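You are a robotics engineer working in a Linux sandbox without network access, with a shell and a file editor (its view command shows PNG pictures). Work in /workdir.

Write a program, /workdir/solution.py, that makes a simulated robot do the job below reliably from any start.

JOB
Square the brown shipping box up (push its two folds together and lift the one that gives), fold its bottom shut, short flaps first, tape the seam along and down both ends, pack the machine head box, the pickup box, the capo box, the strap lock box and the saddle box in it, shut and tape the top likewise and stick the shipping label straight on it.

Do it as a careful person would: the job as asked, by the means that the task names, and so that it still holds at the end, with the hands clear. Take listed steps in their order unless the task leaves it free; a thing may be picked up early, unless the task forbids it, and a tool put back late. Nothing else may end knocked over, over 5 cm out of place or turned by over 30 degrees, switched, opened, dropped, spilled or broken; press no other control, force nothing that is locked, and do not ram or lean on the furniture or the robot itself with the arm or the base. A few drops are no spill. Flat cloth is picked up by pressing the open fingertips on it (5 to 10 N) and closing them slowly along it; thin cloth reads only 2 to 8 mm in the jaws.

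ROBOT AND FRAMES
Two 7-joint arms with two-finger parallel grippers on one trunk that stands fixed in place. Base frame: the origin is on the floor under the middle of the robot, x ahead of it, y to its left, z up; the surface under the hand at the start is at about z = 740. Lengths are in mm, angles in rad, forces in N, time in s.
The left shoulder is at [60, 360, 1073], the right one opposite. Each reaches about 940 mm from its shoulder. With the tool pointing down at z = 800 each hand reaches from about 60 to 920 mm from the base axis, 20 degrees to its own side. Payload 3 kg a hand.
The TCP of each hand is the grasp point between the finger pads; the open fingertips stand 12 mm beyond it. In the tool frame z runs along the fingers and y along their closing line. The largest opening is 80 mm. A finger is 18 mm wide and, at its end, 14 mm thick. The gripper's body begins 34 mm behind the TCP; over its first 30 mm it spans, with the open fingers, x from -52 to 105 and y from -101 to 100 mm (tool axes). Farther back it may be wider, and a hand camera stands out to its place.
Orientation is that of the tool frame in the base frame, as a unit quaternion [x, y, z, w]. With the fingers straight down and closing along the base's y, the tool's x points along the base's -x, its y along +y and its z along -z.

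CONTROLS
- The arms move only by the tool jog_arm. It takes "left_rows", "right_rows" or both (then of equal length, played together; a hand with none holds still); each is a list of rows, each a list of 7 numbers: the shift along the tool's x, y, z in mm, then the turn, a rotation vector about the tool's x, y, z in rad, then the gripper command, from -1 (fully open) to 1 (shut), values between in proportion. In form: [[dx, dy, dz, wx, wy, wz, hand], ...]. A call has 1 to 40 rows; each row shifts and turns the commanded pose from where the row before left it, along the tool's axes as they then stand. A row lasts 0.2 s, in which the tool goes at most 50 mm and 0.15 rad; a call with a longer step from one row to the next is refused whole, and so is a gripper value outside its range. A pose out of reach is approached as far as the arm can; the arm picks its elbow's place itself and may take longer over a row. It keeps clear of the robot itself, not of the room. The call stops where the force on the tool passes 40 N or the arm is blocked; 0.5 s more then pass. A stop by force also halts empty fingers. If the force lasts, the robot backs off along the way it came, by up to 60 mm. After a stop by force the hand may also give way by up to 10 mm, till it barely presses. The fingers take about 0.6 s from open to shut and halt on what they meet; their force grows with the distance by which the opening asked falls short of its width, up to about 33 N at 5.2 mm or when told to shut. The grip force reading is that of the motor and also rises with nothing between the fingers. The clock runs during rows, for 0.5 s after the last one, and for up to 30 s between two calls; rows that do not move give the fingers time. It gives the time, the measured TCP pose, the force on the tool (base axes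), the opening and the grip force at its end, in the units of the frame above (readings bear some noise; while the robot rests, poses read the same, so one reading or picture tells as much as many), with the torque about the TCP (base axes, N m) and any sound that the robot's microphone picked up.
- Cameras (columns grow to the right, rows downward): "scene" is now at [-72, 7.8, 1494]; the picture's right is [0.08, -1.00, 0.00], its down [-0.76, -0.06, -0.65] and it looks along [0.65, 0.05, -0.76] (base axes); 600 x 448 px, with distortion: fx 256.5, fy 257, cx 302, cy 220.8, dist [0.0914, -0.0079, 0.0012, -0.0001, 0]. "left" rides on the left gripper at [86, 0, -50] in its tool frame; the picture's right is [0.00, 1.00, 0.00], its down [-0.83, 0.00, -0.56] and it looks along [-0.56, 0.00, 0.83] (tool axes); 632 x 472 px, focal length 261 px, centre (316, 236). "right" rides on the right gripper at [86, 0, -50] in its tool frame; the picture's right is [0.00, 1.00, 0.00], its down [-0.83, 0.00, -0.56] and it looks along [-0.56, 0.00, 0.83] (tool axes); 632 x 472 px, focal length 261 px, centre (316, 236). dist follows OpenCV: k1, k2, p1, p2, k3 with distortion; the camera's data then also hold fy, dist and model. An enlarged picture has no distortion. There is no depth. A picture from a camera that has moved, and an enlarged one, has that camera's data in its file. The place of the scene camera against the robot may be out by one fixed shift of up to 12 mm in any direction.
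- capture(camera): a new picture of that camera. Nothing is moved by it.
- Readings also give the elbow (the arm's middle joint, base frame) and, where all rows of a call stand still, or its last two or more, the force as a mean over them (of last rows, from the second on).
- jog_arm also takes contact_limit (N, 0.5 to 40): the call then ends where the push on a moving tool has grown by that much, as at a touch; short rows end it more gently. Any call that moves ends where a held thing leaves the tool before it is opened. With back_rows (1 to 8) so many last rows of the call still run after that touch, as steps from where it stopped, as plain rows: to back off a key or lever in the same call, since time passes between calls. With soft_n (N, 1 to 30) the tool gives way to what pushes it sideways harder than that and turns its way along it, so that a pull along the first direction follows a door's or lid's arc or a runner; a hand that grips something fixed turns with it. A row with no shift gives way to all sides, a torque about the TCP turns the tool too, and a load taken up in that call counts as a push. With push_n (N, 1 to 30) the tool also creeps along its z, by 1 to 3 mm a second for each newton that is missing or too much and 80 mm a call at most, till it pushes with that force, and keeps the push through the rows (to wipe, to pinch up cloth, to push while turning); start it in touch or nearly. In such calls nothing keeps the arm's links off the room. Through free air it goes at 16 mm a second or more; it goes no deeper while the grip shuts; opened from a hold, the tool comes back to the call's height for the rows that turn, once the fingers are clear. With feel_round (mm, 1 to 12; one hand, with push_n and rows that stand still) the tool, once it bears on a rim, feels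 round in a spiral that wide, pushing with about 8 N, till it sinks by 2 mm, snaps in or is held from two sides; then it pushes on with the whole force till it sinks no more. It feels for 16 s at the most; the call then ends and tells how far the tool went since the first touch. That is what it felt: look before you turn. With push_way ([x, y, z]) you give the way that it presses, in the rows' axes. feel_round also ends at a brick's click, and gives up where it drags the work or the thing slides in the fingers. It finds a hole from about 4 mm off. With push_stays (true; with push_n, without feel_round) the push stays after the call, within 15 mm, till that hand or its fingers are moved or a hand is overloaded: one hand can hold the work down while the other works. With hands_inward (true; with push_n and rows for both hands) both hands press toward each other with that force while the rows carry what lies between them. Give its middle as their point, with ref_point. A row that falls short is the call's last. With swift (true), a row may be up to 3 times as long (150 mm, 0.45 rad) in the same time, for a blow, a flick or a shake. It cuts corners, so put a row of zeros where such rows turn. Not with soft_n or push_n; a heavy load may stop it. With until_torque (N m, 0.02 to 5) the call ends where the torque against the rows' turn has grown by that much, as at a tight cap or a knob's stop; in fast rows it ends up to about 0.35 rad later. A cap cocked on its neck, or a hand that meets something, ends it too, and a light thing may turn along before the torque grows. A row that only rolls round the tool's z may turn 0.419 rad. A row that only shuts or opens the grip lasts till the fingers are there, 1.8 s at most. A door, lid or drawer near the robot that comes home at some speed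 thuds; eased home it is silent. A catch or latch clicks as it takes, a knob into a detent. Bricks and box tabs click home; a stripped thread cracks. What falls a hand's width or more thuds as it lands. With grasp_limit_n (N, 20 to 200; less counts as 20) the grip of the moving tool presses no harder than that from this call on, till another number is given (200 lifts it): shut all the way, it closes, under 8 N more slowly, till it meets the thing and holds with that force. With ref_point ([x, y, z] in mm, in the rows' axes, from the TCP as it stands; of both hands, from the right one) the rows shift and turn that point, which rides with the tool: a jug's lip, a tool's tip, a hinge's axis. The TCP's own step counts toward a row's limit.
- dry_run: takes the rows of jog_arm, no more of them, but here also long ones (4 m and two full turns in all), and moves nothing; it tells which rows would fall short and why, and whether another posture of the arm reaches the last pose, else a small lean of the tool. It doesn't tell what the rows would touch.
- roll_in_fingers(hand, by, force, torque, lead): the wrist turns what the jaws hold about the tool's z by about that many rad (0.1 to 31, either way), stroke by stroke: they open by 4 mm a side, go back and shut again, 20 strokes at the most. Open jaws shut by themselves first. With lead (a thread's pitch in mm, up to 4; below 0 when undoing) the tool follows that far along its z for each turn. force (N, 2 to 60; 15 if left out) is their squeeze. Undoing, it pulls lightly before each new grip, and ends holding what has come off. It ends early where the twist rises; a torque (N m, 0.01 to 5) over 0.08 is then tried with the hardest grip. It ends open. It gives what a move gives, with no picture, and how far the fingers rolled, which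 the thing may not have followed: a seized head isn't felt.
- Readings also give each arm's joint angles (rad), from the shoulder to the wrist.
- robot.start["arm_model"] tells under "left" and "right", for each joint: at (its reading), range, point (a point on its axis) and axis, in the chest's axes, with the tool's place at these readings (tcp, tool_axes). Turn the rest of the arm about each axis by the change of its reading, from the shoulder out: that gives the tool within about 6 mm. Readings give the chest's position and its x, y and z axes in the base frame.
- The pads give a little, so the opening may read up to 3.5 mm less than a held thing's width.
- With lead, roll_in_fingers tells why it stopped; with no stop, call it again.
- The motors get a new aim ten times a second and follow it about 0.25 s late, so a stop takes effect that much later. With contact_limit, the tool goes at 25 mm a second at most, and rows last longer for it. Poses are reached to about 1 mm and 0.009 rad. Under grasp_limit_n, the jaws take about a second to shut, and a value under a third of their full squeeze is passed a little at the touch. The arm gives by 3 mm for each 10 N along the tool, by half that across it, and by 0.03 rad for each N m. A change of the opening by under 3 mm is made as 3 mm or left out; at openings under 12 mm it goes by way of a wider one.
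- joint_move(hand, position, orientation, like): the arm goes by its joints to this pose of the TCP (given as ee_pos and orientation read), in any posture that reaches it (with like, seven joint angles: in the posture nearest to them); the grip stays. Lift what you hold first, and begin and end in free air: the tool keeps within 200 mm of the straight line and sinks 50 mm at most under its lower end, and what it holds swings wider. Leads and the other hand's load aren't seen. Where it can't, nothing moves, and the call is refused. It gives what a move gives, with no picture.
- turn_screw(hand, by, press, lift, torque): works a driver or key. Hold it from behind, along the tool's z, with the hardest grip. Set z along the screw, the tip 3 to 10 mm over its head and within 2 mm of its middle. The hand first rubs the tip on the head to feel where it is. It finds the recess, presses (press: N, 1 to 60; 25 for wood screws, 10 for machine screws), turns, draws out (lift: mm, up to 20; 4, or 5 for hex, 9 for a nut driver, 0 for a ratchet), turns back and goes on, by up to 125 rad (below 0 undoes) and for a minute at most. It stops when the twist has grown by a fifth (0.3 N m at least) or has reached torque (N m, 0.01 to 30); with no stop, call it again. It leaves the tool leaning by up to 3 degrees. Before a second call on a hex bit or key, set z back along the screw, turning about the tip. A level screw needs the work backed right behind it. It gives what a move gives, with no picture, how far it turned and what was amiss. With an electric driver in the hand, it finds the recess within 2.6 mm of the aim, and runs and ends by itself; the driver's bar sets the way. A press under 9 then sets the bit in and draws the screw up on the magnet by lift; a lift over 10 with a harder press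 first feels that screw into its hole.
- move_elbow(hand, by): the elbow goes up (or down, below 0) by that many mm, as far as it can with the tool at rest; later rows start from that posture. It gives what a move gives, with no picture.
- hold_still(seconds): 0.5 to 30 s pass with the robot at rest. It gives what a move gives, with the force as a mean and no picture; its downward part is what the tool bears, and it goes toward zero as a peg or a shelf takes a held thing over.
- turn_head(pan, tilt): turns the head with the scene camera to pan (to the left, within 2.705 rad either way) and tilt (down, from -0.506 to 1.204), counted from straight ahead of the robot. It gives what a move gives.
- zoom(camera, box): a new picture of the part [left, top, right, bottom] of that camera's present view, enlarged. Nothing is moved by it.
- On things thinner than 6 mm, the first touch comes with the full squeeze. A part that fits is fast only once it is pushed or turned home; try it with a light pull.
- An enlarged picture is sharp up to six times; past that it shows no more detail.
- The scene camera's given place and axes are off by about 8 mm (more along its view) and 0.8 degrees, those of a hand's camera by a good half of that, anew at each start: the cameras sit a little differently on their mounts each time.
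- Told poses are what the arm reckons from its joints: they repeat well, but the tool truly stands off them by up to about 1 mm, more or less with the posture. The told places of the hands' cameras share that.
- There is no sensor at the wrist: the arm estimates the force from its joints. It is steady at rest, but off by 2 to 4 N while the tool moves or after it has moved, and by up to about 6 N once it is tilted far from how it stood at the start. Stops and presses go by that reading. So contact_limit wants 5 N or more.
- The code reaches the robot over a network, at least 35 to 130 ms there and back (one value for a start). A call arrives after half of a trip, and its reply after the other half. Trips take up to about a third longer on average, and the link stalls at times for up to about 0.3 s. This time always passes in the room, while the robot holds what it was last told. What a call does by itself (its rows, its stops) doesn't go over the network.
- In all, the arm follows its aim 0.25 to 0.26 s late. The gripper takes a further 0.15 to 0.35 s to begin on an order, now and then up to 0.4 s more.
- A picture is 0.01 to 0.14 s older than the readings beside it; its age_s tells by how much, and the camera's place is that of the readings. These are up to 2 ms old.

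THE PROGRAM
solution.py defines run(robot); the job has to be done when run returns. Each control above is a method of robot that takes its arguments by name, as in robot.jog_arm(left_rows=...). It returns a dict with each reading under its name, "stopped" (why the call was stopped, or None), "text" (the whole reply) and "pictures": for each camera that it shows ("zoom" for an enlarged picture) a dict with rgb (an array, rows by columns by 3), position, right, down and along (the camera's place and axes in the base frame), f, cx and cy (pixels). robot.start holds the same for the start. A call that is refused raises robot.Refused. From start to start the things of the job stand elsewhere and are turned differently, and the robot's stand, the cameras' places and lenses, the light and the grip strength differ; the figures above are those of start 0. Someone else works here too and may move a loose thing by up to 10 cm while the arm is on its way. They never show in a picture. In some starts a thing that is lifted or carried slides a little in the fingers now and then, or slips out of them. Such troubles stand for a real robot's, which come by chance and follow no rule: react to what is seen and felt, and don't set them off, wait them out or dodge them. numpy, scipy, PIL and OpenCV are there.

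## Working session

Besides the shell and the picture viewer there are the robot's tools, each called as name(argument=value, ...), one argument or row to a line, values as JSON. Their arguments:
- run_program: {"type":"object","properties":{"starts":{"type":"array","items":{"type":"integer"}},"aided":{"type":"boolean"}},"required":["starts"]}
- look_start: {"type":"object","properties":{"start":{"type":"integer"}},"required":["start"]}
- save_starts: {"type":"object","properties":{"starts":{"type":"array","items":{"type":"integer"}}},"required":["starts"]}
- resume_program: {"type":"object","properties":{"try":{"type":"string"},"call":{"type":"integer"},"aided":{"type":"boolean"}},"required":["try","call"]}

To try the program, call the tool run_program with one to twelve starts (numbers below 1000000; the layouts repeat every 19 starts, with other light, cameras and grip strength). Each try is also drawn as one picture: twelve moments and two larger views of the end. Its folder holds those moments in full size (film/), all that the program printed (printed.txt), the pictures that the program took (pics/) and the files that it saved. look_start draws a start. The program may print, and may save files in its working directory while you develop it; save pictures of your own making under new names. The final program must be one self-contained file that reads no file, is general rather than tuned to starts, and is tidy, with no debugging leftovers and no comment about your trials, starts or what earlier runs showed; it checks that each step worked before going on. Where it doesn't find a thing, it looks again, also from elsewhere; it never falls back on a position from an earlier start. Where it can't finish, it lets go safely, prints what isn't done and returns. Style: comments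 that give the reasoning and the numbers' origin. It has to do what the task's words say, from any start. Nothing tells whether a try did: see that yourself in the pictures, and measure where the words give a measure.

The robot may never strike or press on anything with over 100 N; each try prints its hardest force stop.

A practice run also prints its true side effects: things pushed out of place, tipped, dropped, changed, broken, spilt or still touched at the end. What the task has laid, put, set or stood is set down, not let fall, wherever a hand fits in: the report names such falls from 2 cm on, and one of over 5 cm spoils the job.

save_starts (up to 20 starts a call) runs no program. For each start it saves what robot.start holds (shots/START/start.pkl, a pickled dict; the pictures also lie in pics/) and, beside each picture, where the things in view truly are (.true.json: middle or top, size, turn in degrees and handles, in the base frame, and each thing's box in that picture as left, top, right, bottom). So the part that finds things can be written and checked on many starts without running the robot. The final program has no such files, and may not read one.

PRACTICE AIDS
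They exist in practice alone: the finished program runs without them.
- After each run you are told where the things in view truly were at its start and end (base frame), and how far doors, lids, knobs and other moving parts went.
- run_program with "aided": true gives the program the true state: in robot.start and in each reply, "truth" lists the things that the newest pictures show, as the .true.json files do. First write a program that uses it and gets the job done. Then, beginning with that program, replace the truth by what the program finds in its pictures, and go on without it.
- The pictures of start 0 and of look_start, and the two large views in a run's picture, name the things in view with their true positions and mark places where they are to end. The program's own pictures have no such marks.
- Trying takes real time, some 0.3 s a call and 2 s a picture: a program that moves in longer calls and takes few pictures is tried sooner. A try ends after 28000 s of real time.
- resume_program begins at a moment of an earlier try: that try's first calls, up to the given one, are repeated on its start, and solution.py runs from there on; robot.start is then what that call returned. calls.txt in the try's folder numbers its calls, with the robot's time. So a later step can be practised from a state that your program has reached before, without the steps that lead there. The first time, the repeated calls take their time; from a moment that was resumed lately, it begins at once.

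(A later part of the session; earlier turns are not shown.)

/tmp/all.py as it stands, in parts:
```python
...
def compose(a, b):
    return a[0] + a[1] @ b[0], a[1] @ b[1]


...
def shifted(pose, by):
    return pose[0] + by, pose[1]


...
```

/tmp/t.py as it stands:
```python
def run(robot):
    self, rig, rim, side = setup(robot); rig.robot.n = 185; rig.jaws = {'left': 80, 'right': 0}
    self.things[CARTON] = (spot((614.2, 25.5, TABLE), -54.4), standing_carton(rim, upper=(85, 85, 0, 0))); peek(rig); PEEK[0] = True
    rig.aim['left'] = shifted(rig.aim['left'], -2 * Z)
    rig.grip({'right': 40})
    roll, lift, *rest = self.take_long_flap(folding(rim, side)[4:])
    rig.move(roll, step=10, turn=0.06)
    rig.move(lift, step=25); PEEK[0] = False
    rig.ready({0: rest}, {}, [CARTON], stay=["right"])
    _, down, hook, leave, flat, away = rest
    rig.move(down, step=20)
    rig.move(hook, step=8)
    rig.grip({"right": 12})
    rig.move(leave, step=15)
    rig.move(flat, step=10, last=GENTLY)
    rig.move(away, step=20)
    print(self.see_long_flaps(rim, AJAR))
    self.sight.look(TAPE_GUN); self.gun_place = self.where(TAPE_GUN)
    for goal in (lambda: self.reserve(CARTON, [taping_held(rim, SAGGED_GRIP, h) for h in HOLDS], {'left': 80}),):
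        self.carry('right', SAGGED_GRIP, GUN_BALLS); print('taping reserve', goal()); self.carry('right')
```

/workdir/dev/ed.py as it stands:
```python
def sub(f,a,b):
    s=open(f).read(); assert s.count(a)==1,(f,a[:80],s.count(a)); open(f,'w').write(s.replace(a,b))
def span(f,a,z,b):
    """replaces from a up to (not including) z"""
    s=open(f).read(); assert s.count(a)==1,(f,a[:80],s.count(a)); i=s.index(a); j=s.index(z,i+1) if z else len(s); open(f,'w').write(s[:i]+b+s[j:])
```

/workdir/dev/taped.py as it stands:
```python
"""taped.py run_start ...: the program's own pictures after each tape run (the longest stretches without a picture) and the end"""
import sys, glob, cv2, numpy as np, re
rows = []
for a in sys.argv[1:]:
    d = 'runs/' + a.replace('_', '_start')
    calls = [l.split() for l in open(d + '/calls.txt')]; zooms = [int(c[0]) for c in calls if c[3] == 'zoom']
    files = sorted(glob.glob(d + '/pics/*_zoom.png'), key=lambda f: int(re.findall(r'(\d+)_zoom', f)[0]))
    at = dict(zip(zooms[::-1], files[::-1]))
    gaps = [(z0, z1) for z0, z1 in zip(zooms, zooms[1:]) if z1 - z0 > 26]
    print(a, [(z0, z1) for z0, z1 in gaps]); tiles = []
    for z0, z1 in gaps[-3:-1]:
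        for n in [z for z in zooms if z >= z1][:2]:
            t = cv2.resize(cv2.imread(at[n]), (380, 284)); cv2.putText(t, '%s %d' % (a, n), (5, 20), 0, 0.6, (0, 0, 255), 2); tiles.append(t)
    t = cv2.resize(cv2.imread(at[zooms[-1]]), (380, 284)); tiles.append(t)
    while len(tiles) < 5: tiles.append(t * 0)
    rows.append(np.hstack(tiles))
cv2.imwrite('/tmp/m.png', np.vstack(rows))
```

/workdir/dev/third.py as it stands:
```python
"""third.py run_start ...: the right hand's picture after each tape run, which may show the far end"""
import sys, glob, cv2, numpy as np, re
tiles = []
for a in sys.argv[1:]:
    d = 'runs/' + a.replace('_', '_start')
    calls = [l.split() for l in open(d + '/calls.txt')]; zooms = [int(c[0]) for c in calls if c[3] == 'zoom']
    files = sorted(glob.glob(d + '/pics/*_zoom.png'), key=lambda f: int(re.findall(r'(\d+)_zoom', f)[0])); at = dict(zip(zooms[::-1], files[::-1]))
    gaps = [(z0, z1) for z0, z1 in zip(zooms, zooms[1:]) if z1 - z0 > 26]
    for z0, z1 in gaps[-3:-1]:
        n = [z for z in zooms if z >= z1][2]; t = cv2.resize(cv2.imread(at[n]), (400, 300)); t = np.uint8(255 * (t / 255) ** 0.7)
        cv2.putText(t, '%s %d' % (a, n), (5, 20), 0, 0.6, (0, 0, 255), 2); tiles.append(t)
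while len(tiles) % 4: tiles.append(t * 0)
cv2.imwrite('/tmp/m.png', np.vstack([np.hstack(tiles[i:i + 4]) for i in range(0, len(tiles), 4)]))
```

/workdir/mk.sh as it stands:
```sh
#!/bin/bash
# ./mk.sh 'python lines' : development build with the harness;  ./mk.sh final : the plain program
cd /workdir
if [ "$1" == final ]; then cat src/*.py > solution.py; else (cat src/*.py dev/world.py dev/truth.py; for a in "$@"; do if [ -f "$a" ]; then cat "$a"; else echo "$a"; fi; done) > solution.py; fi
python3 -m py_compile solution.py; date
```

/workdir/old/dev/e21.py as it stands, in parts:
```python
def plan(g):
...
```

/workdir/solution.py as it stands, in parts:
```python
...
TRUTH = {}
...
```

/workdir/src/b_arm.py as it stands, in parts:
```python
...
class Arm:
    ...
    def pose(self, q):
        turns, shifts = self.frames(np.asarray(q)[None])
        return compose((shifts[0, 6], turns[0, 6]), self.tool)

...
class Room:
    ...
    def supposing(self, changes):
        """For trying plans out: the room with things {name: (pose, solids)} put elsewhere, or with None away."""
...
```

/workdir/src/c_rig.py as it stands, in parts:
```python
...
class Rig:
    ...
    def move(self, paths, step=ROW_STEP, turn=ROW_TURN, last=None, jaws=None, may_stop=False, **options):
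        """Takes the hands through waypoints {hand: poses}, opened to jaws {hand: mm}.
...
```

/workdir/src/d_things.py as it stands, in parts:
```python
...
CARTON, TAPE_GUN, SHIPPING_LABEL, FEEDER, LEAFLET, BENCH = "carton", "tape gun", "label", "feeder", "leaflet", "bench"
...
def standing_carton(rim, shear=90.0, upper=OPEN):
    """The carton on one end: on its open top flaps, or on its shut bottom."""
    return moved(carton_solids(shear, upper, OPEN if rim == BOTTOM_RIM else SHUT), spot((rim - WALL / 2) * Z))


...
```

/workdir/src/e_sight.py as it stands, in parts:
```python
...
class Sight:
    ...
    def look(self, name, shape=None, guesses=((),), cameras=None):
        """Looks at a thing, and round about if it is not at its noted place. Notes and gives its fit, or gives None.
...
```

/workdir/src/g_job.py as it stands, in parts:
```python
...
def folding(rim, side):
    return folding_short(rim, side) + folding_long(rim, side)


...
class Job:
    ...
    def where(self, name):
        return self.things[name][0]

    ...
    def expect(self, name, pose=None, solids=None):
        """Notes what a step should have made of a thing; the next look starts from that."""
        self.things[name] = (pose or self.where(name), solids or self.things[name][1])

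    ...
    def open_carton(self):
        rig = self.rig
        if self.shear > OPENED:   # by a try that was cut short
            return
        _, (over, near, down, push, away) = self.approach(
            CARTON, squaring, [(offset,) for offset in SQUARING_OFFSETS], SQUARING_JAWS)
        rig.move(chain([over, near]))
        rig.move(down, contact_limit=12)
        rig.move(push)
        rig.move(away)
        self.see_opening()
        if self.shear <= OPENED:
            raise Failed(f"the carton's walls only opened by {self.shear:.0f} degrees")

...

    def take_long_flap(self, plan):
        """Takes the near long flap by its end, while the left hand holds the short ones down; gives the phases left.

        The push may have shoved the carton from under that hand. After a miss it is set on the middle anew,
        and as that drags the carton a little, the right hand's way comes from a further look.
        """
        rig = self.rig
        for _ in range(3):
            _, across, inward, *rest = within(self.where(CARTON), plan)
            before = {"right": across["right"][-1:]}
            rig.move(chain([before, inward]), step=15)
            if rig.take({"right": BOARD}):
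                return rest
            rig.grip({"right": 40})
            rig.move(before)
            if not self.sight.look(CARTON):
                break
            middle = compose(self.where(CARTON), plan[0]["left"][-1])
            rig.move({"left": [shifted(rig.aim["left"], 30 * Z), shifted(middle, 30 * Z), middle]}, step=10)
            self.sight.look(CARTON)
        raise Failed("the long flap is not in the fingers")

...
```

resume_program(
  try="runs/124_start1025",
  call=185,
  aided=true,
)

```text
start 1025: the program crashed; ended at 365 s after 27 calls; force stops 1, the hardest at 40 N; side effects: post carton right bottom is still touched; post carton front bottom is still touched; picture: runs/128_start1025/film.png
truly, at the start (base frame, mm): brown shipping box middle [600.0, 176.0, 742.0], turned -78.0 degrees; machine head box middle [629.0, 375.0, 759.0], turned -90.0 degrees; brown shipping box inside top [557.0, 166.0, 829.0], turned -78.0 degrees; pickup box middle [488.0, 454.0, 758.0], turned -96.0 degrees; capo box middle [729.0, 457.0, 754.0], turned 81.0 degrees; strap lock box middle [829.0, 322.0, 755.0], turned 127.0 degrees; saddle box middle [867.0, 141.0, 752.0], turned 34.0 degrees; shipping label middle [901.0, -388.0, 815.0], turned -92.0 degrees; brown shipping box back bottom flap middle [545.0, -12.0, 752.0], turned to 0.0 degrees (shut 90.0, open 0.0); brown shipping box left bottom flap middle [506.0, 185.0, 749.0], turned to 0.0 degrees (shut 90.0, open 0.0); brown shipping box left wall middle [594.0, 204.0, 749.0], turned to 2.0 degrees (shut 90.0, open 0.0); brown shipping box front bottom flap middle [508.0, 156.0, 742.0], turned to 0.0 degrees (shut 90.0, open 0.0); brown shipping box back wall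 middle [637.0, 8.0, 752.0], turned to 178.0 degrees (shut 90.0, open 0.0); brown shipping box left top flap middle [683.0, 223.0, 749.0], turned to 0.0 degrees (shut 90.0, open 0.0); brown shipping box front top flap middle [693.0, 196.0, 742.0], turned to 0.0 degrees (shut 90.0, open 0.0)
truly, at the end (base frame, mm): brown shipping box middle [570.0, 48.0, 877.0], turned -49.0 degrees; machine head box middle [629.0, 375.0, 759.0], turned -90.0 degrees; brown shipping box inside top [638.0, 105.0, 920.0], turned -49.0 degrees; pickup box middle [488.0, 454.0, 758.0], turned -96.0 degrees; capo box middle [729.0, 457.0, 754.0], turned 81.0 degrees; strap lock box middle [829.0, 322.0, 755.0], turned 127.0 degrees; shipping label middle [901.0, -388.0, 815.0], turned -92.0 degrees; brown shipping box front bottom flap middle [577.0, 53.0, 971.0], turned to 9.3 degrees (shut 90.0, open 0.0); brown shipping box right bottom flap middle [682.0, 51.0, 922.0], turned to 90.6 degrees (shut 90.0, open 0.0); brown shipping box left bottom flap middle [586.0, 169.0, 943.0], turned to 62.5 degrees (shut 90.0, open 0.0); brown shipping box right wall middle [711.0, 19.0, 876.0], turned to 92.1 degrees (shut 90.0, open 0.0); brown shipping box back bottom flap middle [702.0, 169.0, 969.0], turned to -1.4 degrees (shut 90.0, open 0.0); brown shipping box back wall middle [699.0, 167.0, 874.0], turned to 87.9 degrees (shut 90.0, open 0.0); brown shipping box front top flap middle [569.0, 47.0, 783.0], turned to -0.4 degrees (shut 90.0, open 0.0); brown shipping box left wall middle [559.0, 196.0, 876.0], turned to 92.1 degrees (shut 90.0, open 0.0); brown shipping box back top flap middle [689.0, 158.0, 782.0], turned to 15.6 degrees (shut 90.0, open 0.0)
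truly, parts that move: brown shipping box back bottom flap turns from 90 (shut) to 0 (open) degrees: 0 at the start, -1.5 to 0 on the way, -1.4 at the end; brown shipping box left bottom flap turns from 90 (shut) to 0 (open) degrees: 0 at the start, 0 to 89.3 on the way, 62.5 at the end; brown shipping box left wall turns from 90 (shut) to 0 (open) degrees: 2 at the start, 2 to 92.1 on the way, 92.1 at the end; brown shipping box front bottom flap turns from 90 (shut) to 0 (open) degrees: 0 at the start, -3.5 to 9.3 on the way, 9.3 at the end; brown shipping box back wall turns from 90 (shut) to 0 (open) degrees: 178 at the start, 87.9 to 178 on the way, 87.9 at the end; brown shipping box left top flap turns from 90 (shut) to 0 (open) degrees: 0 at the start, 0 to 0 on the way, 0 at the end; brown shipping box front top flap turns from 90 (shut) to 0 (open) degrees: 0 at the start, -0.5 to 0.6 on the way, -0.4 at the end; brown shipping box right bottom flap turns from 90 (shut) to 0 (open) degrees: 88.4 at the start, 88.4 to 90.6 on the way, 90.6 at the end
Traceback (most recent call last):
  File "solution.py", line 2765, in run
    rig.move(roll, step=10, turn=0.06)
    ~~~~~~~~^^^^^^^^^^^^^^^^^^^^^^^^^^
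  File "solution.py", line 2686, in traced
    try: return _move(g, paths, *a, **k)
                ~~~~~^^^^^^^^^^^^^^^^^^^
  File "solution.py", line 638, in move
    raise Failed(stopped)
<run_path>.Failed: stopped in row 25 (right hand): the force on the tool passed its limit at 40 N (the readings are from after the stop); the commanded pose is now the measured one
```

```bash
cd /workdir && ./mk.sh final; cat $(ls -d runs/1[23]?_start1025 | tail -n 1)/trace.txt | cut -c1-190; grep -n "clearance(" src/*.py | cut -c1-150
```

```text
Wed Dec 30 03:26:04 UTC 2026
      peek #187  BOX [543.0, 4.0, 877.0] y-55.0 t90 fbf:-3.5 lbf:89.2 lw:87.8 rbf:88.4 rw:87.8 ('ERR', array([-19.7,  17.3]), -0.6)
   337 #188 grip({'right': 40})                l F[0.4 0.1 5.6] d[0.7 0.4 2. ] T0.07 w79.7 | r F[0.5 1.1 0.6] d[-0.7  0.7  0.2] T-0.03 w40.0
   339 #189 move(chain([before, inward]), step l F[ 0.7 -0.3  5.3] d[0.7 0.4 2. ] T0.06 w79.7 | r F[0.5 1.5 1. ] d[-0.8  0.8 -0.4] T0.01 w40.0
      peek #191  BOX [544.0, 4.0, 877.0] y-55.0 t90 lbf:89.2 lw:87.8 rbf:88.5 rw:87.8 ('ERR', array([-19.2,  18.1]), -0.6)
   342 #192 if take({"right": BOARD}):         l F[-0.3 -1.   6.2] d[0.2 0.  1.9] T0.16 w79.4 | r F[0.3 0.3 0.1] d[-0.5  0.2  0.3] T0.04 w0.0
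   343 #193 grip({"right": 40})                l F[ 0.7 -1.   6. ] d[0.7 0.4 1.9] T0.18 w79.4 | r F[ 0.8  0.1 -0.6] d[-0.6  0.2  0.4] T0.11 w40.0
   344 #194 move(before)                       l F[-0.3 -0.2  6.9] d[0.7 0.4 1.9] T0.18 w79.4 | r F[-0.1  3.6  0.9] d[-0.6  0.9  0.2] T-0.27 w40.0
      peek #196  BOX [543.0, 4.0, 877.0] y-56.0 t90 lbf:89.3 lw:87.8 rbf:88.6 rw:87.8 ('ERR', array([-18.2,  17.2]), -1.6)
   look #199 carton slr share 0.62 of 2167 moved [-21.7  17.5] -1.0  ERR [ 3.5 -0.2] -0.6 BOX [543.0, 4.0, 877.0] y-56.0 t90 lbf:89.3 lw:87.8 rbf:88.6 rw:87.8 6s
   350 #200 move({"left": [shifted(aim["left"] l F[ 2.3 -3.7  5.6] d[1.3 1.  2.1] T0.27 w78.6
      peek #202  BOX [543.0, 32.0, 877.0] y-53.0 t90 lbf:61.1 lw:87.8 rbf:89.7 rw:87.8 ('ERR', array([-24.1,  15.8]), 2.4)
   look #205 carton slr share 0.63 of 2191 moved [-26.7  15.6] 2.1  ERR [2.6 0.1] 0.3 BOX [543.0, 32.0, 877.0] y-53.0 t90 lbf:61.1 lw:87.8 rbf:89.7 rw:87.8 6s
   356 #206 move(chain([before, inward]), step l F[ 1.7 -2.6  5. ] d[1.2 1.  1.8] T0.20 w78.3 | r F[2.6 0.6 1.1] d[-0.6  0.9  0.3] T0.04 w40.0
      peek #208  BOX [543.0, 32.0, 877.0] y-53.0 t90 lbf:61.4 lw:87.8 rbf:90 rw:87.8 ('ERR', array([2.6, 0.1]), 0.3)
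   359 #209 if take({"right": BOARD}):         l F[ 0.8 -2.6  5.3] d[0.8 0.6 1.7] T0.28 w78.3 | r F[3.5 1.3 0.6] d[-0.7  0.9  0.3] T0.10 w3.5
   NOTE #210 jog_arm ['stopped in row 25 (right hand): the force on the tool passed its limit at 40 N (the readings are from after the stop); the commanded pose is now the measured one']
   365 #210 move(roll, step=10, turn=0.06)     r F[0.7 4.  6. ] d[0. 0. 0.] T-0.33 w21.6
      peek #212  BOX [570.0, 48.0, 877.0] y-49.0 t91 btf:15.6 fbf:9.3 lbf:62.5 lw:92.1 rbf:90.6 rw:92.1 ('ERR', array([-6.7, 30.8]), 4.3)
src/b_arm.py:255:    def clearance(self, hand, Q, touch=None):
src/b_arm.py:313:        room = self.clearance(hand, tracks.reshape(-1, 7), touch).reshape(len(tracks), -1).min(axis=1)
src/b_arm.py:369:            return np.minimum(self.clearance(hand, Q), self.mutual(*pair(Q)))
src/c_rig.py:215:            room = self.planner.clearance(hand, tracks.reshape(-1, 7), self.room.things).reshape(len(tracks), -1)
```

```bash
cd /workdir && PYTHONPATH=dev python3 - <<'E'
from ed import *
sub('src/g_job.py','''        The push may have shoved the carton from under that hand. After a miss it is set on the middle anew,
        and as that drags the carton a little, the right hand's way comes from a further look.
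        """''','''        The push may have shoved the carton from under that hand, so after a miss it is set on the middle anew.
        Sliding, it would drag the carton along. The flaps that it leaves spring back to where it just spans them.
        """''')
sub('src/g_job.py','''            if not self.sight.look(CARTON):
                break
            middle = compose(self.where(CARTON), plan[0]["left"][-1])
            rig.move({"left": [shifted(rig.aim["left"], 30 * Z), shifted(middle, 30 * Z), middle]}, step=10)
            self.sight.look(CARTON)
''','''            rig.move({"left": [shifted(rig.aim["left"], 75 * Z)]}, step=10)
            with self.room.supposing({CARTON: (self.where(CARTON), standing_carton(rim, upper=(53, 53, 0, 0)))}):
                seen = self.sight.look(CARTON)
            if not seen:
                break
            self.expect(CARTON, seen.pose())
            middle = compose(seen.pose(), plan[0]["left"][-1])
            rig.move({"left": [shifted(middle, 75 * Z), middle]}, step=8)
''')
sub('src/g_job.py','''    def take_long_flap(self, plan):''','''    def take_long_flap(self, rim, side):''')
sub('src/g_job.py','''        rig = self.rig
        for _ in range(3):
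            _, across, inward''','''        rig, plan = self.rig, folding(rim, side)[4:]
        for _ in range(3):
            _, across, inward''')
sub('src/g_job.py','self.take_long_flap(folding(rim, side)[4:])','self.take_long_flap(rim, side)')
E
sed -i 's/self.take_long_flap(folding(rim, side)\[4:\])/self.take_long_flap(rim, side)/' /tmp/t.py; sed -n 232,244p src/b_arm.py; grep -n "def expect" -A6 src/g_job.py; ./mk.sh /tmp/base.py /tmp/t.py
```

```text
    @contextmanager
    def supposing(self, changes):
        """For trying plans out: the room with things {name: (pose, solids)} put elsewhere, or with None away."""
        actual = dict(self.things)
        self.things.update(changes)
        for name in [name for name, thing in changes.items() if thing is None]:
            del self.things[name]
        try:
            yield
        finally:
            self.things.clear()
            self.things.update(actual)

74:    def expect(self, name, pose=None, solids=None):
75-        """Notes what a step should have made of a thing; the next look starts from that."""
76-        self.things[name] = (pose or self.where(name), solids or self.things[name][1])
77-
78-    def carry(self, hand, grip=None, balls=()):
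79-        """Tells the planner what a hand holds: balls in the frame in which the tool's pose is grip."""
80-        self.rig.planner.arms[hand].load = [(*local(grip, ball[:3]), ball[3]) for ball in balls]
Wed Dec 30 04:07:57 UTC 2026
```

resume_program(
  try="runs/124_start1025",
  call=185,
  aided=true,
)

```text
start 1025: the program ran to its end; ended at 386 s after 43 calls; force stops 0; side effects: none; picture: runs/129_start1025/film.png
truly, at the start (base frame, mm): brown shipping box middle [600.0, 176.0, 742.0], turned -78.0 degrees; machine head box middle [629.0, 375.0, 759.0], turned -90.0 degrees; brown shipping box inside top [557.0, 166.0, 829.0], turned -78.0 degrees; pickup box middle [488.0, 454.0, 758.0], turned -96.0 degrees; capo box middle [729.0, 457.0, 754.0], turned 81.0 degrees; strap lock box middle [829.0, 322.0, 755.0], turned 127.0 degrees; saddle box middle [867.0, 141.0, 752.0], turned 34.0 degrees; shipping label middle [901.0, -388.0, 815.0], turned -92.0 degrees; brown shipping box back bottom flap middle [545.0, -12.0, 752.0], turned to 0.0 degrees (shut 90.0, open 0.0); brown shipping box left bottom flap middle [506.0, 185.0, 749.0], turned to 0.0 degrees (shut 90.0, open 0.0); brown shipping box left wall middle [594.0, 204.0, 749.0], turned to 2.0 degrees (shut 90.0, open 0.0); brown shipping box front bottom flap middle [508.0, 156.0, 742.0], turned to 0.0 degrees (shut 90.0, open 0.0); brown shipping box back wall middle [637.0, 8.0, 752.0], turned to 178.0 degrees (shut 90.0, open 0.0); brown shipping box left top flap middle [683.0, 223.0, 749.0], turned to 0.0 degrees (shut 90.0, open 0.0); brown shipping box front top flap middle [693.0, 196.0, 742.0], turned to 0.0 degrees (shut 90.0, open 0.0)
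truly, at the end (base frame, mm): brown shipping box middle [549.0, -4.0, 877.0], turned -54.0 degrees; machine head box middle [629.0, 375.0, 759.0], turned -90.0 degrees; brown shipping box inside top [620.0, 48.0, 922.0], turned -54.0 degrees; pickup box middle [488.0, 454.0, 758.0], turned -96.0 degrees; capo box middle [729.0, 457.0, 754.0], turned 81.0 degrees; strap lock box middle [829.0, 322.0, 755.0], turned 127.0 degrees; shipping label middle [901.0, -388.0, 815.0], turned -92.0 degrees; brown shipping box right bottom flap middle [663.0, -11.0, 927.0], turned to 86.4 degrees (shut 90.0, open 0.0); brown shipping box right wall middle [689.0, -46.0, 877.0], turned to 89.9 degrees (shut 90.0, open 0.0); brown shipping box back bottom flap middle [668.0, 83.0, 962.0], turned to 40.0 degrees (shut 90.0, open 0.0); brown shipping box front bottom flap middle [572.0, 12.0, 962.0], turned to 40.0 degrees (shut 90.0, open 0.0); brown shipping box left bottom flap middle [576.0, 107.0, 927.0], turned to 86.4 degrees (shut 90.0, open 0.0); brown shipping box right top flap middle [689.0, -46.0, 787.0], turned to 0.6 degrees (shut 90.0, open 0.0); brown shipping box back wall middle [690.0, 100.0, 877.0], turned to 90.1 degrees (shut 90.0, open 0.0); brown shipping box left wall middle [550.0, 142.0, 877.0], turned to 89.9 degrees (shut 90.0, open 0.0); red tape gun middle [706.0, -215.0, 769.0], turned 17.0 degrees
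truly, parts that move: brown shipping box back bottom flap turns from 90 (shut) to 0 (open) degrees: 0 at the start, -1.5 to 85 on the way, 40 at the end; brown shipping box left bottom flap turns from 90 (shut) to 0 (open) degrees: 0 at the start, 0 to 90.4 on the way, 86.4 at the end; brown shipping box left wall turns from 90 (shut) to 0 (open) degrees: 2 at the start, 2 to 90.4 on the way, 89.9 at the end; brown shipping box front bottom flap turns from 90 (shut) to 0 (open) degrees: 0 at the start, -3.5 to 85.3 on the way, 40 at the end; brown shipping box back wall turns from 90 (shut) to 0 (open) degrees: 178 at the start, 89.6 to 178 on the way, 90.1 at the end; brown shipping box left top flap turns from 90 (shut) to 0 (open) degrees: 0 at the start, 0 to 0 on the way, 0 at the end; brown shipping box front top flap turns from 90 (shut) to 0 (open) degrees: 0 at the start, -0.5 to 1.1 on the way, 0.8 at the end; brown shipping box right bottom flap turns from 90 (shut) to 0 (open) degrees: 88.4 at the start, 52 to 90.8 on the way, 86.4 at the end
```

```bash
cd /workdir && ./mk.sh final; cat $(ls -d runs/1[23]?_start1025 | tail -n 1)/trace.txt | cut -c1-190 | tail -n +7
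```

```text
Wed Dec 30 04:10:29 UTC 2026
   344 #194 move(before)                       l F[-0.3  1.6  5.8] d[0.8 1.1 1.8] T0.03 w79.7 | r F[0.4 2.6 1.4] d[-0.6  0.7 -0.2] T-0.30 w40.0
      peek #196  BOX [545.0, 5.0, 877.0] y-54.0 t90 lbf:89.4 lw:87.8 rbf:88.7 rw:87.8 ('ERR', array([-20.9,  19.6]), 0.4)
   347 #197 move({"left": [shifted(aim["left"] l F[ 0.2 -0.9 -1.2] d[ 1.2  0.6 -0.9] T0.06 w79.4
      peek #199  BOX [542.0, 9.0, 877.0] y-55.0 t90 lbf:56.3 lw:87.6 rbf:52 rw:87.6 ('ERR', array([-24.1,  19.4]), -0.6)
   look #202 carton slr share 0.69 of 2777 moved [-26.8  19.3] -0.3  ERR [2.7 0.1] -0.3 BOX [542.0, 9.0, 877.0] y-55.0 t90 lbf:56.3 lw:87.6 rbf:52 rw:87.6 6s
   355 #203 move({"left": [shifted(middle, 75  l F[1.1 1.6 5.7] d[1.  1.4 1. ] T-0.04 w78.8
      peek #205  BOX [550.0, -4.0, 877.0] y-55.0 t90 lbf:90.3 lw:87.8 rbf:90.3 rw:87.8 ('ERR', array([17.7, -0.8]), -0.3)
   358 #206 move(chain([before, inward]), step l F[0.9 1.2 5.7] d[0.9 1.3 0.9] T-0.03 w78.8 | r F[0.6 1.8 0.8] d[-0.3  0.1  0.1] T-0.14 w40.0
      peek #208  BOX [550.0, -4.0, 877.0] y-55.0 t90 lbf:90.3 lw:87.8 rbf:90.4 rw:87.8 ('ERR', array([17.7, -0.8]), -0.3)
   360 #209 if take({"right": BOARD}):         l F[1.4 1.2 5.2] d[0.9 1.4 0.9] T-0.03 w78.8 | r F[-0.3  1.1  0.3] d[-0.7  0.2  0.1] T-0.09 w3.2
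   365 #210 move(roll, step=10, turn=0.06)     l F[-1.6  2.8  3.9] d[0.2 1.3 0.9] T-0.11 w79.4 | r F[0.5 1.  4.7] d[ 0.1 -0.9  1. ] T-0.45 w3.8
      peek #212  BOX [553.0, -4.0, 877.0] y-54.0 t90 btf:1.6 fbf:55.6 lbf:90.4 lw:90.3 rbf:90.7 rw:90.3 ('ERR', array([14.1,  1.7]), 0.7)
   368 #213 move(lift, step=25); PEEK[0] = Fal l F[ 0.   0.7 -0.7] d[ 0.8  0.7 -0.6] T-0.05 w79.4
      peek #215  BOX [552.0, -3.0, 877.0] y-54.0 t90 fbf:56.1 lbf:87.5 lw:90.4 rbf:88 rw:90.4 ('ERR', array([12.6,  1.4]), 0.7)
   plan 0 1.1
   373 #218 move(down, step=20)                l F[ 0.7 -0.1  1.3] d[ 0.5 -0.3  0.5] T0.13 w79.4 | r F[1.2 2.5 4.3] d[-0.9 -0.3  0.3] T-0.22 w3.5
   377 #219 move(hook, step=8)                 l F[ 0.  -0.3  8.2] d[ 0.3 -1.1  4.2] T0.16 w79.4
   379 #220 grip({"right": 12})                l F[-0.2 -0.2  8.4] d[ 0.2 -1.1  4.4] T0.14 w79.9 | r F[0.2 3.1 1. ] d[-1.2  0.  -0.6] T-0.23 w12.4
   381 #221 move(leave, step=15)               l F[0.  0.1 8.5] d[ 0.4 -1.1  4.4] T0.09 w79.9 | r F[0.6 2.4 1.1] d[-2.5  0.3  0.7] T-0.33 w12.4
   383 #222 move(flat, step=10, last=GENTLY)   l F[ 0.7  0.2 14.2] d[ 0.7 -1.3  8.5] T0.13 w78.0
   384 #223 move(away, step=20)                l F[ 1.3  1.  -0.6] d[ 0.3 -0.6 -0.3] T-0.11 w79.4
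   look #226 carton slr share 0.81 of 3305 moved [10.2 -2. ] 1.2 [40.4 40.3] ERR [2.2 0.4] -0.4 BOX [549.0, -4.0, 877.0] y-54.0 t90 bbf:40 fbf:40 lbf:86.4 lw:89.9 rbf:86.4 rw:89.9 3s
40.257018445928225
   look #228 tape gun sl share 0.88 of 1220 moved [ 28.5 -20.9] 0.6  ERR [-0.3 -3.3] -0.6  2s
taping reserve 0.3990341657910619
```

```bash
cd /workdir && PYTHONPATH=dev python3 - <<'E'
from ed import *
sub('src/g_job.py','''middle]}, step=8)
''','''middle]}, step=8)
            self.sight.look(CARTON)   # the finger that lands first draws it along
''')
E
./mk.sh final; awk 'length>120' solution.py; (timeout 400 python3 dev/smoke.py 6 > /tmp/s1.txt 2>&1 & timeout 400 python3 dev/smoke.py 0 full > /tmp/s2.txt 2>&1 & (python3 dev/taped.py 124_1027 124_1024 124_1026 122_1023 >/dev/null); wait); tail -n 4 /tmp/s1.txt /tmp/s2.txt | cut -c1-200; grep -n "def fold_flaps" -A82 solution.py; grep -c "TRUTH\|pickle" solution.py
```

```text
==> /tmp/s1.txt <==
smoke ended

==> /tmp/s2.txt <==
smoke ended
2045:    def fold_flaps(self, rim):
2046-        """Folds the upper end's flaps, the short ones first."""
2047-        rig = self.rig
2048-        (side,), (over, down, bend, *_) = self.approach(
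2049-            CARTON, lambda side: folding(rim, side), [(-1,), (1,)], {"left": 50, "right": 0})
2050-        rig.move(chain([over, down]), step=25)
2051-        if not rig.take({"left": BOARD}):
2052-            raise Failed("the short flap is not in the fingers")
2053-        rig.move(bend, step=8, turn=0.06)
2054-        self.unrack(rim)
2055-        _, down, _, push, hook, across, *_ = within(self.where(CARTON), folding(rim, side))
2056-        rig.move({"right": down["right"] + push["right"]}, step=8)
2057-        rig.grip({"left": 80})
2058-        rig.move(hook, step=10)
2059-        rig.move(across, step=25, jaws={"right": 40})
2060-        self.expect(CARTON, solids=standing_carton(rim, upper=(85, 85, 0, 0)))
2061-        roll, lift, *rest = self.take_long_flap(rim, side)
2062-        rig.move(roll, step=10, turn=0.06)
2063-        rig.move(lift, step=25)
2064-        rig.ready({0: rest}, {}, [CARTON], stay=["right"])
2065-        _, down, hook, leave, flat, away = rest
2066-        rig.move(down, step=20)
2067-        rig.move(hook, step=8)
2068-        rig.grip({"right": 12})
2069-        rig.move(leave, step=15)
2070-        rig.move(flat, step=10, last=GENTLY)
2071-        rig.move(away, step=20)
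2072-        if self.see_long_flaps(rim, AJAR) < 20:
2073-            raise Failed("a long flap has not stayed bent")
2074-
2075-    def unrack(self, rim):
2076-        """Draws the end in the left hand sideways till the walls are square; the other end stays by its friction.
2077-
2078-        The flap twists between the leaning pads as it is bent. Racked by 3 degrees, the walls jam the other flap.
2079-        A draw leaves about a quarter of the rack, so a long one is followed by another.
2080-        """
2081-        def shape(shear):
2082-            return standing_carton(rim, shear, (FIRST_BEND, 0, 0, 0))
2083-
2084-        for _ in range(3):
2085-            seen = self.sight.look(CARTON, shape, [(90,)])
2086-            if not seen:
2087-                break
2088-            rack = seen.values[6] - 90
2089-            half_way = -HALF_LONG * sin(rack) * seen.pose()[1][:, 1]
2090-            self.rig.move({"left": [shifted(self.rig.aim["left"], 2 * half_way)]}, step=GENTLY)
2091-            self.expect(CARTON, compose(shifted(seen.pose(), half_way), spot((0, 0, 0), rack)))
2092-            if abs(rack) < 4:
2093-                break
2094-        self.expect(CARTON, solids=standing_carton(rim))
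2095-
2096-    def take_long_flap(self, rim, side):
2097-        """Takes the near long flap by its end, while the left hand holds the short ones down; gives the phases left.
2098-
2099-        The push may have shoved the carton from under that hand, so after a miss it is set on the middle anew.
2100-        Sliding, it would drag the carton along. The flaps that it leaves spring back to where it just spans them.
2101-        """
2102-        rig, plan = self.rig, folding(rim, side)[4:]
2103-        for _ in range(3):
2104-            _, across, inward, *rest = within(self.where(CARTON), plan)
2105-            before = {"right": across["right"][-1:]}
2106-            rig.move(chain([before, inward]), step=15)
2107-            if rig.take({"right": BOARD}):
2108-                return rest
2109-            rig.grip({"right": 40})
2110-            rig.move(before)
2111-            rig.move({"left": [shifted(rig.aim["left"], 75 * Z)]}, step=10)
2112-            with self.room.supposing({CARTON: (self.where(CARTON), standing_carton(rim, upper=(53, 53, 0, 0)))}):
2113-                seen = self.sight.look(CARTON)
2114-            if not seen:
2115-                break
2116-            self.expect(CARTON, seen.pose())
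2117-            middle = compose(seen.pose(), plan[0]["left"][-1])
2118-            rig.move({"left": [shifted(middle, 75 * Z), middle]}, step=8)
2119-            self.sight.look(CARTON)   # the finger that lands first draws it along
2120-        raise Failed("the long flap is not in the fingers")
2121-
2122-    def see_long_flaps(self, rim, expected):
2123-        """The lesser angle of the upper long flaps."""
2124-        self.expect(CARTON, solids=standing_carton(rim, upper=expected))
2125-        guesses = [expected[2:], *((angle, angle) for angle in (60, 25, 0))]
2126-        return min(self.sight.find(CARTON, lambda *long: standing_carton(rim, upper=(*expected[:2], *long)), guesses))
2127-
0
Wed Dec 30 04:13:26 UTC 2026
```

View /tmp/m.png

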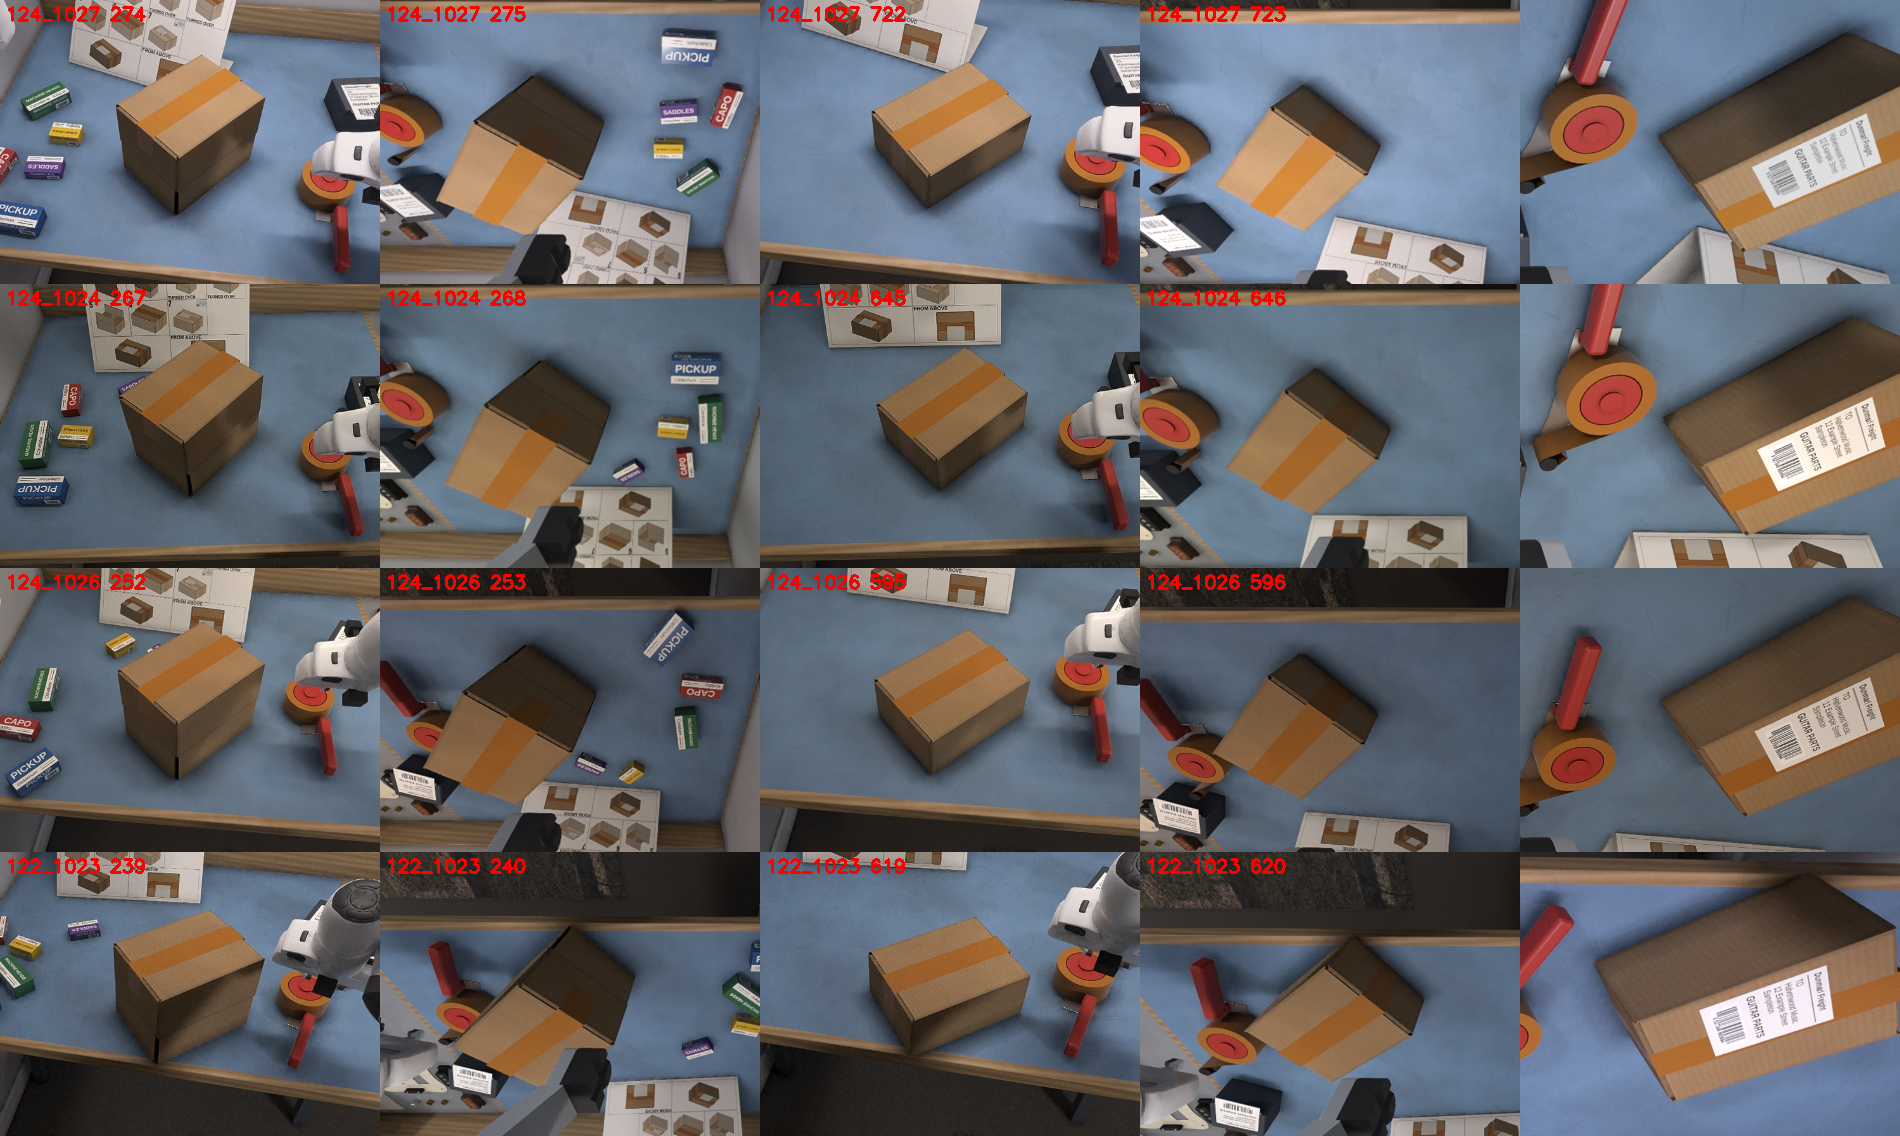

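```bash
cd /workdir && cp solution.py old/solution_130.py && rm -rf old/src_130 && cp -r src old/src_130 && python3 dev/third.py 124_1026 124_1027 124_1024 124_1028 124_1029 124_1037 124_1038 122_1023 >/dev/null; cp /tmp/m.png /tmp/far124.png
```

```text
(no output)
```

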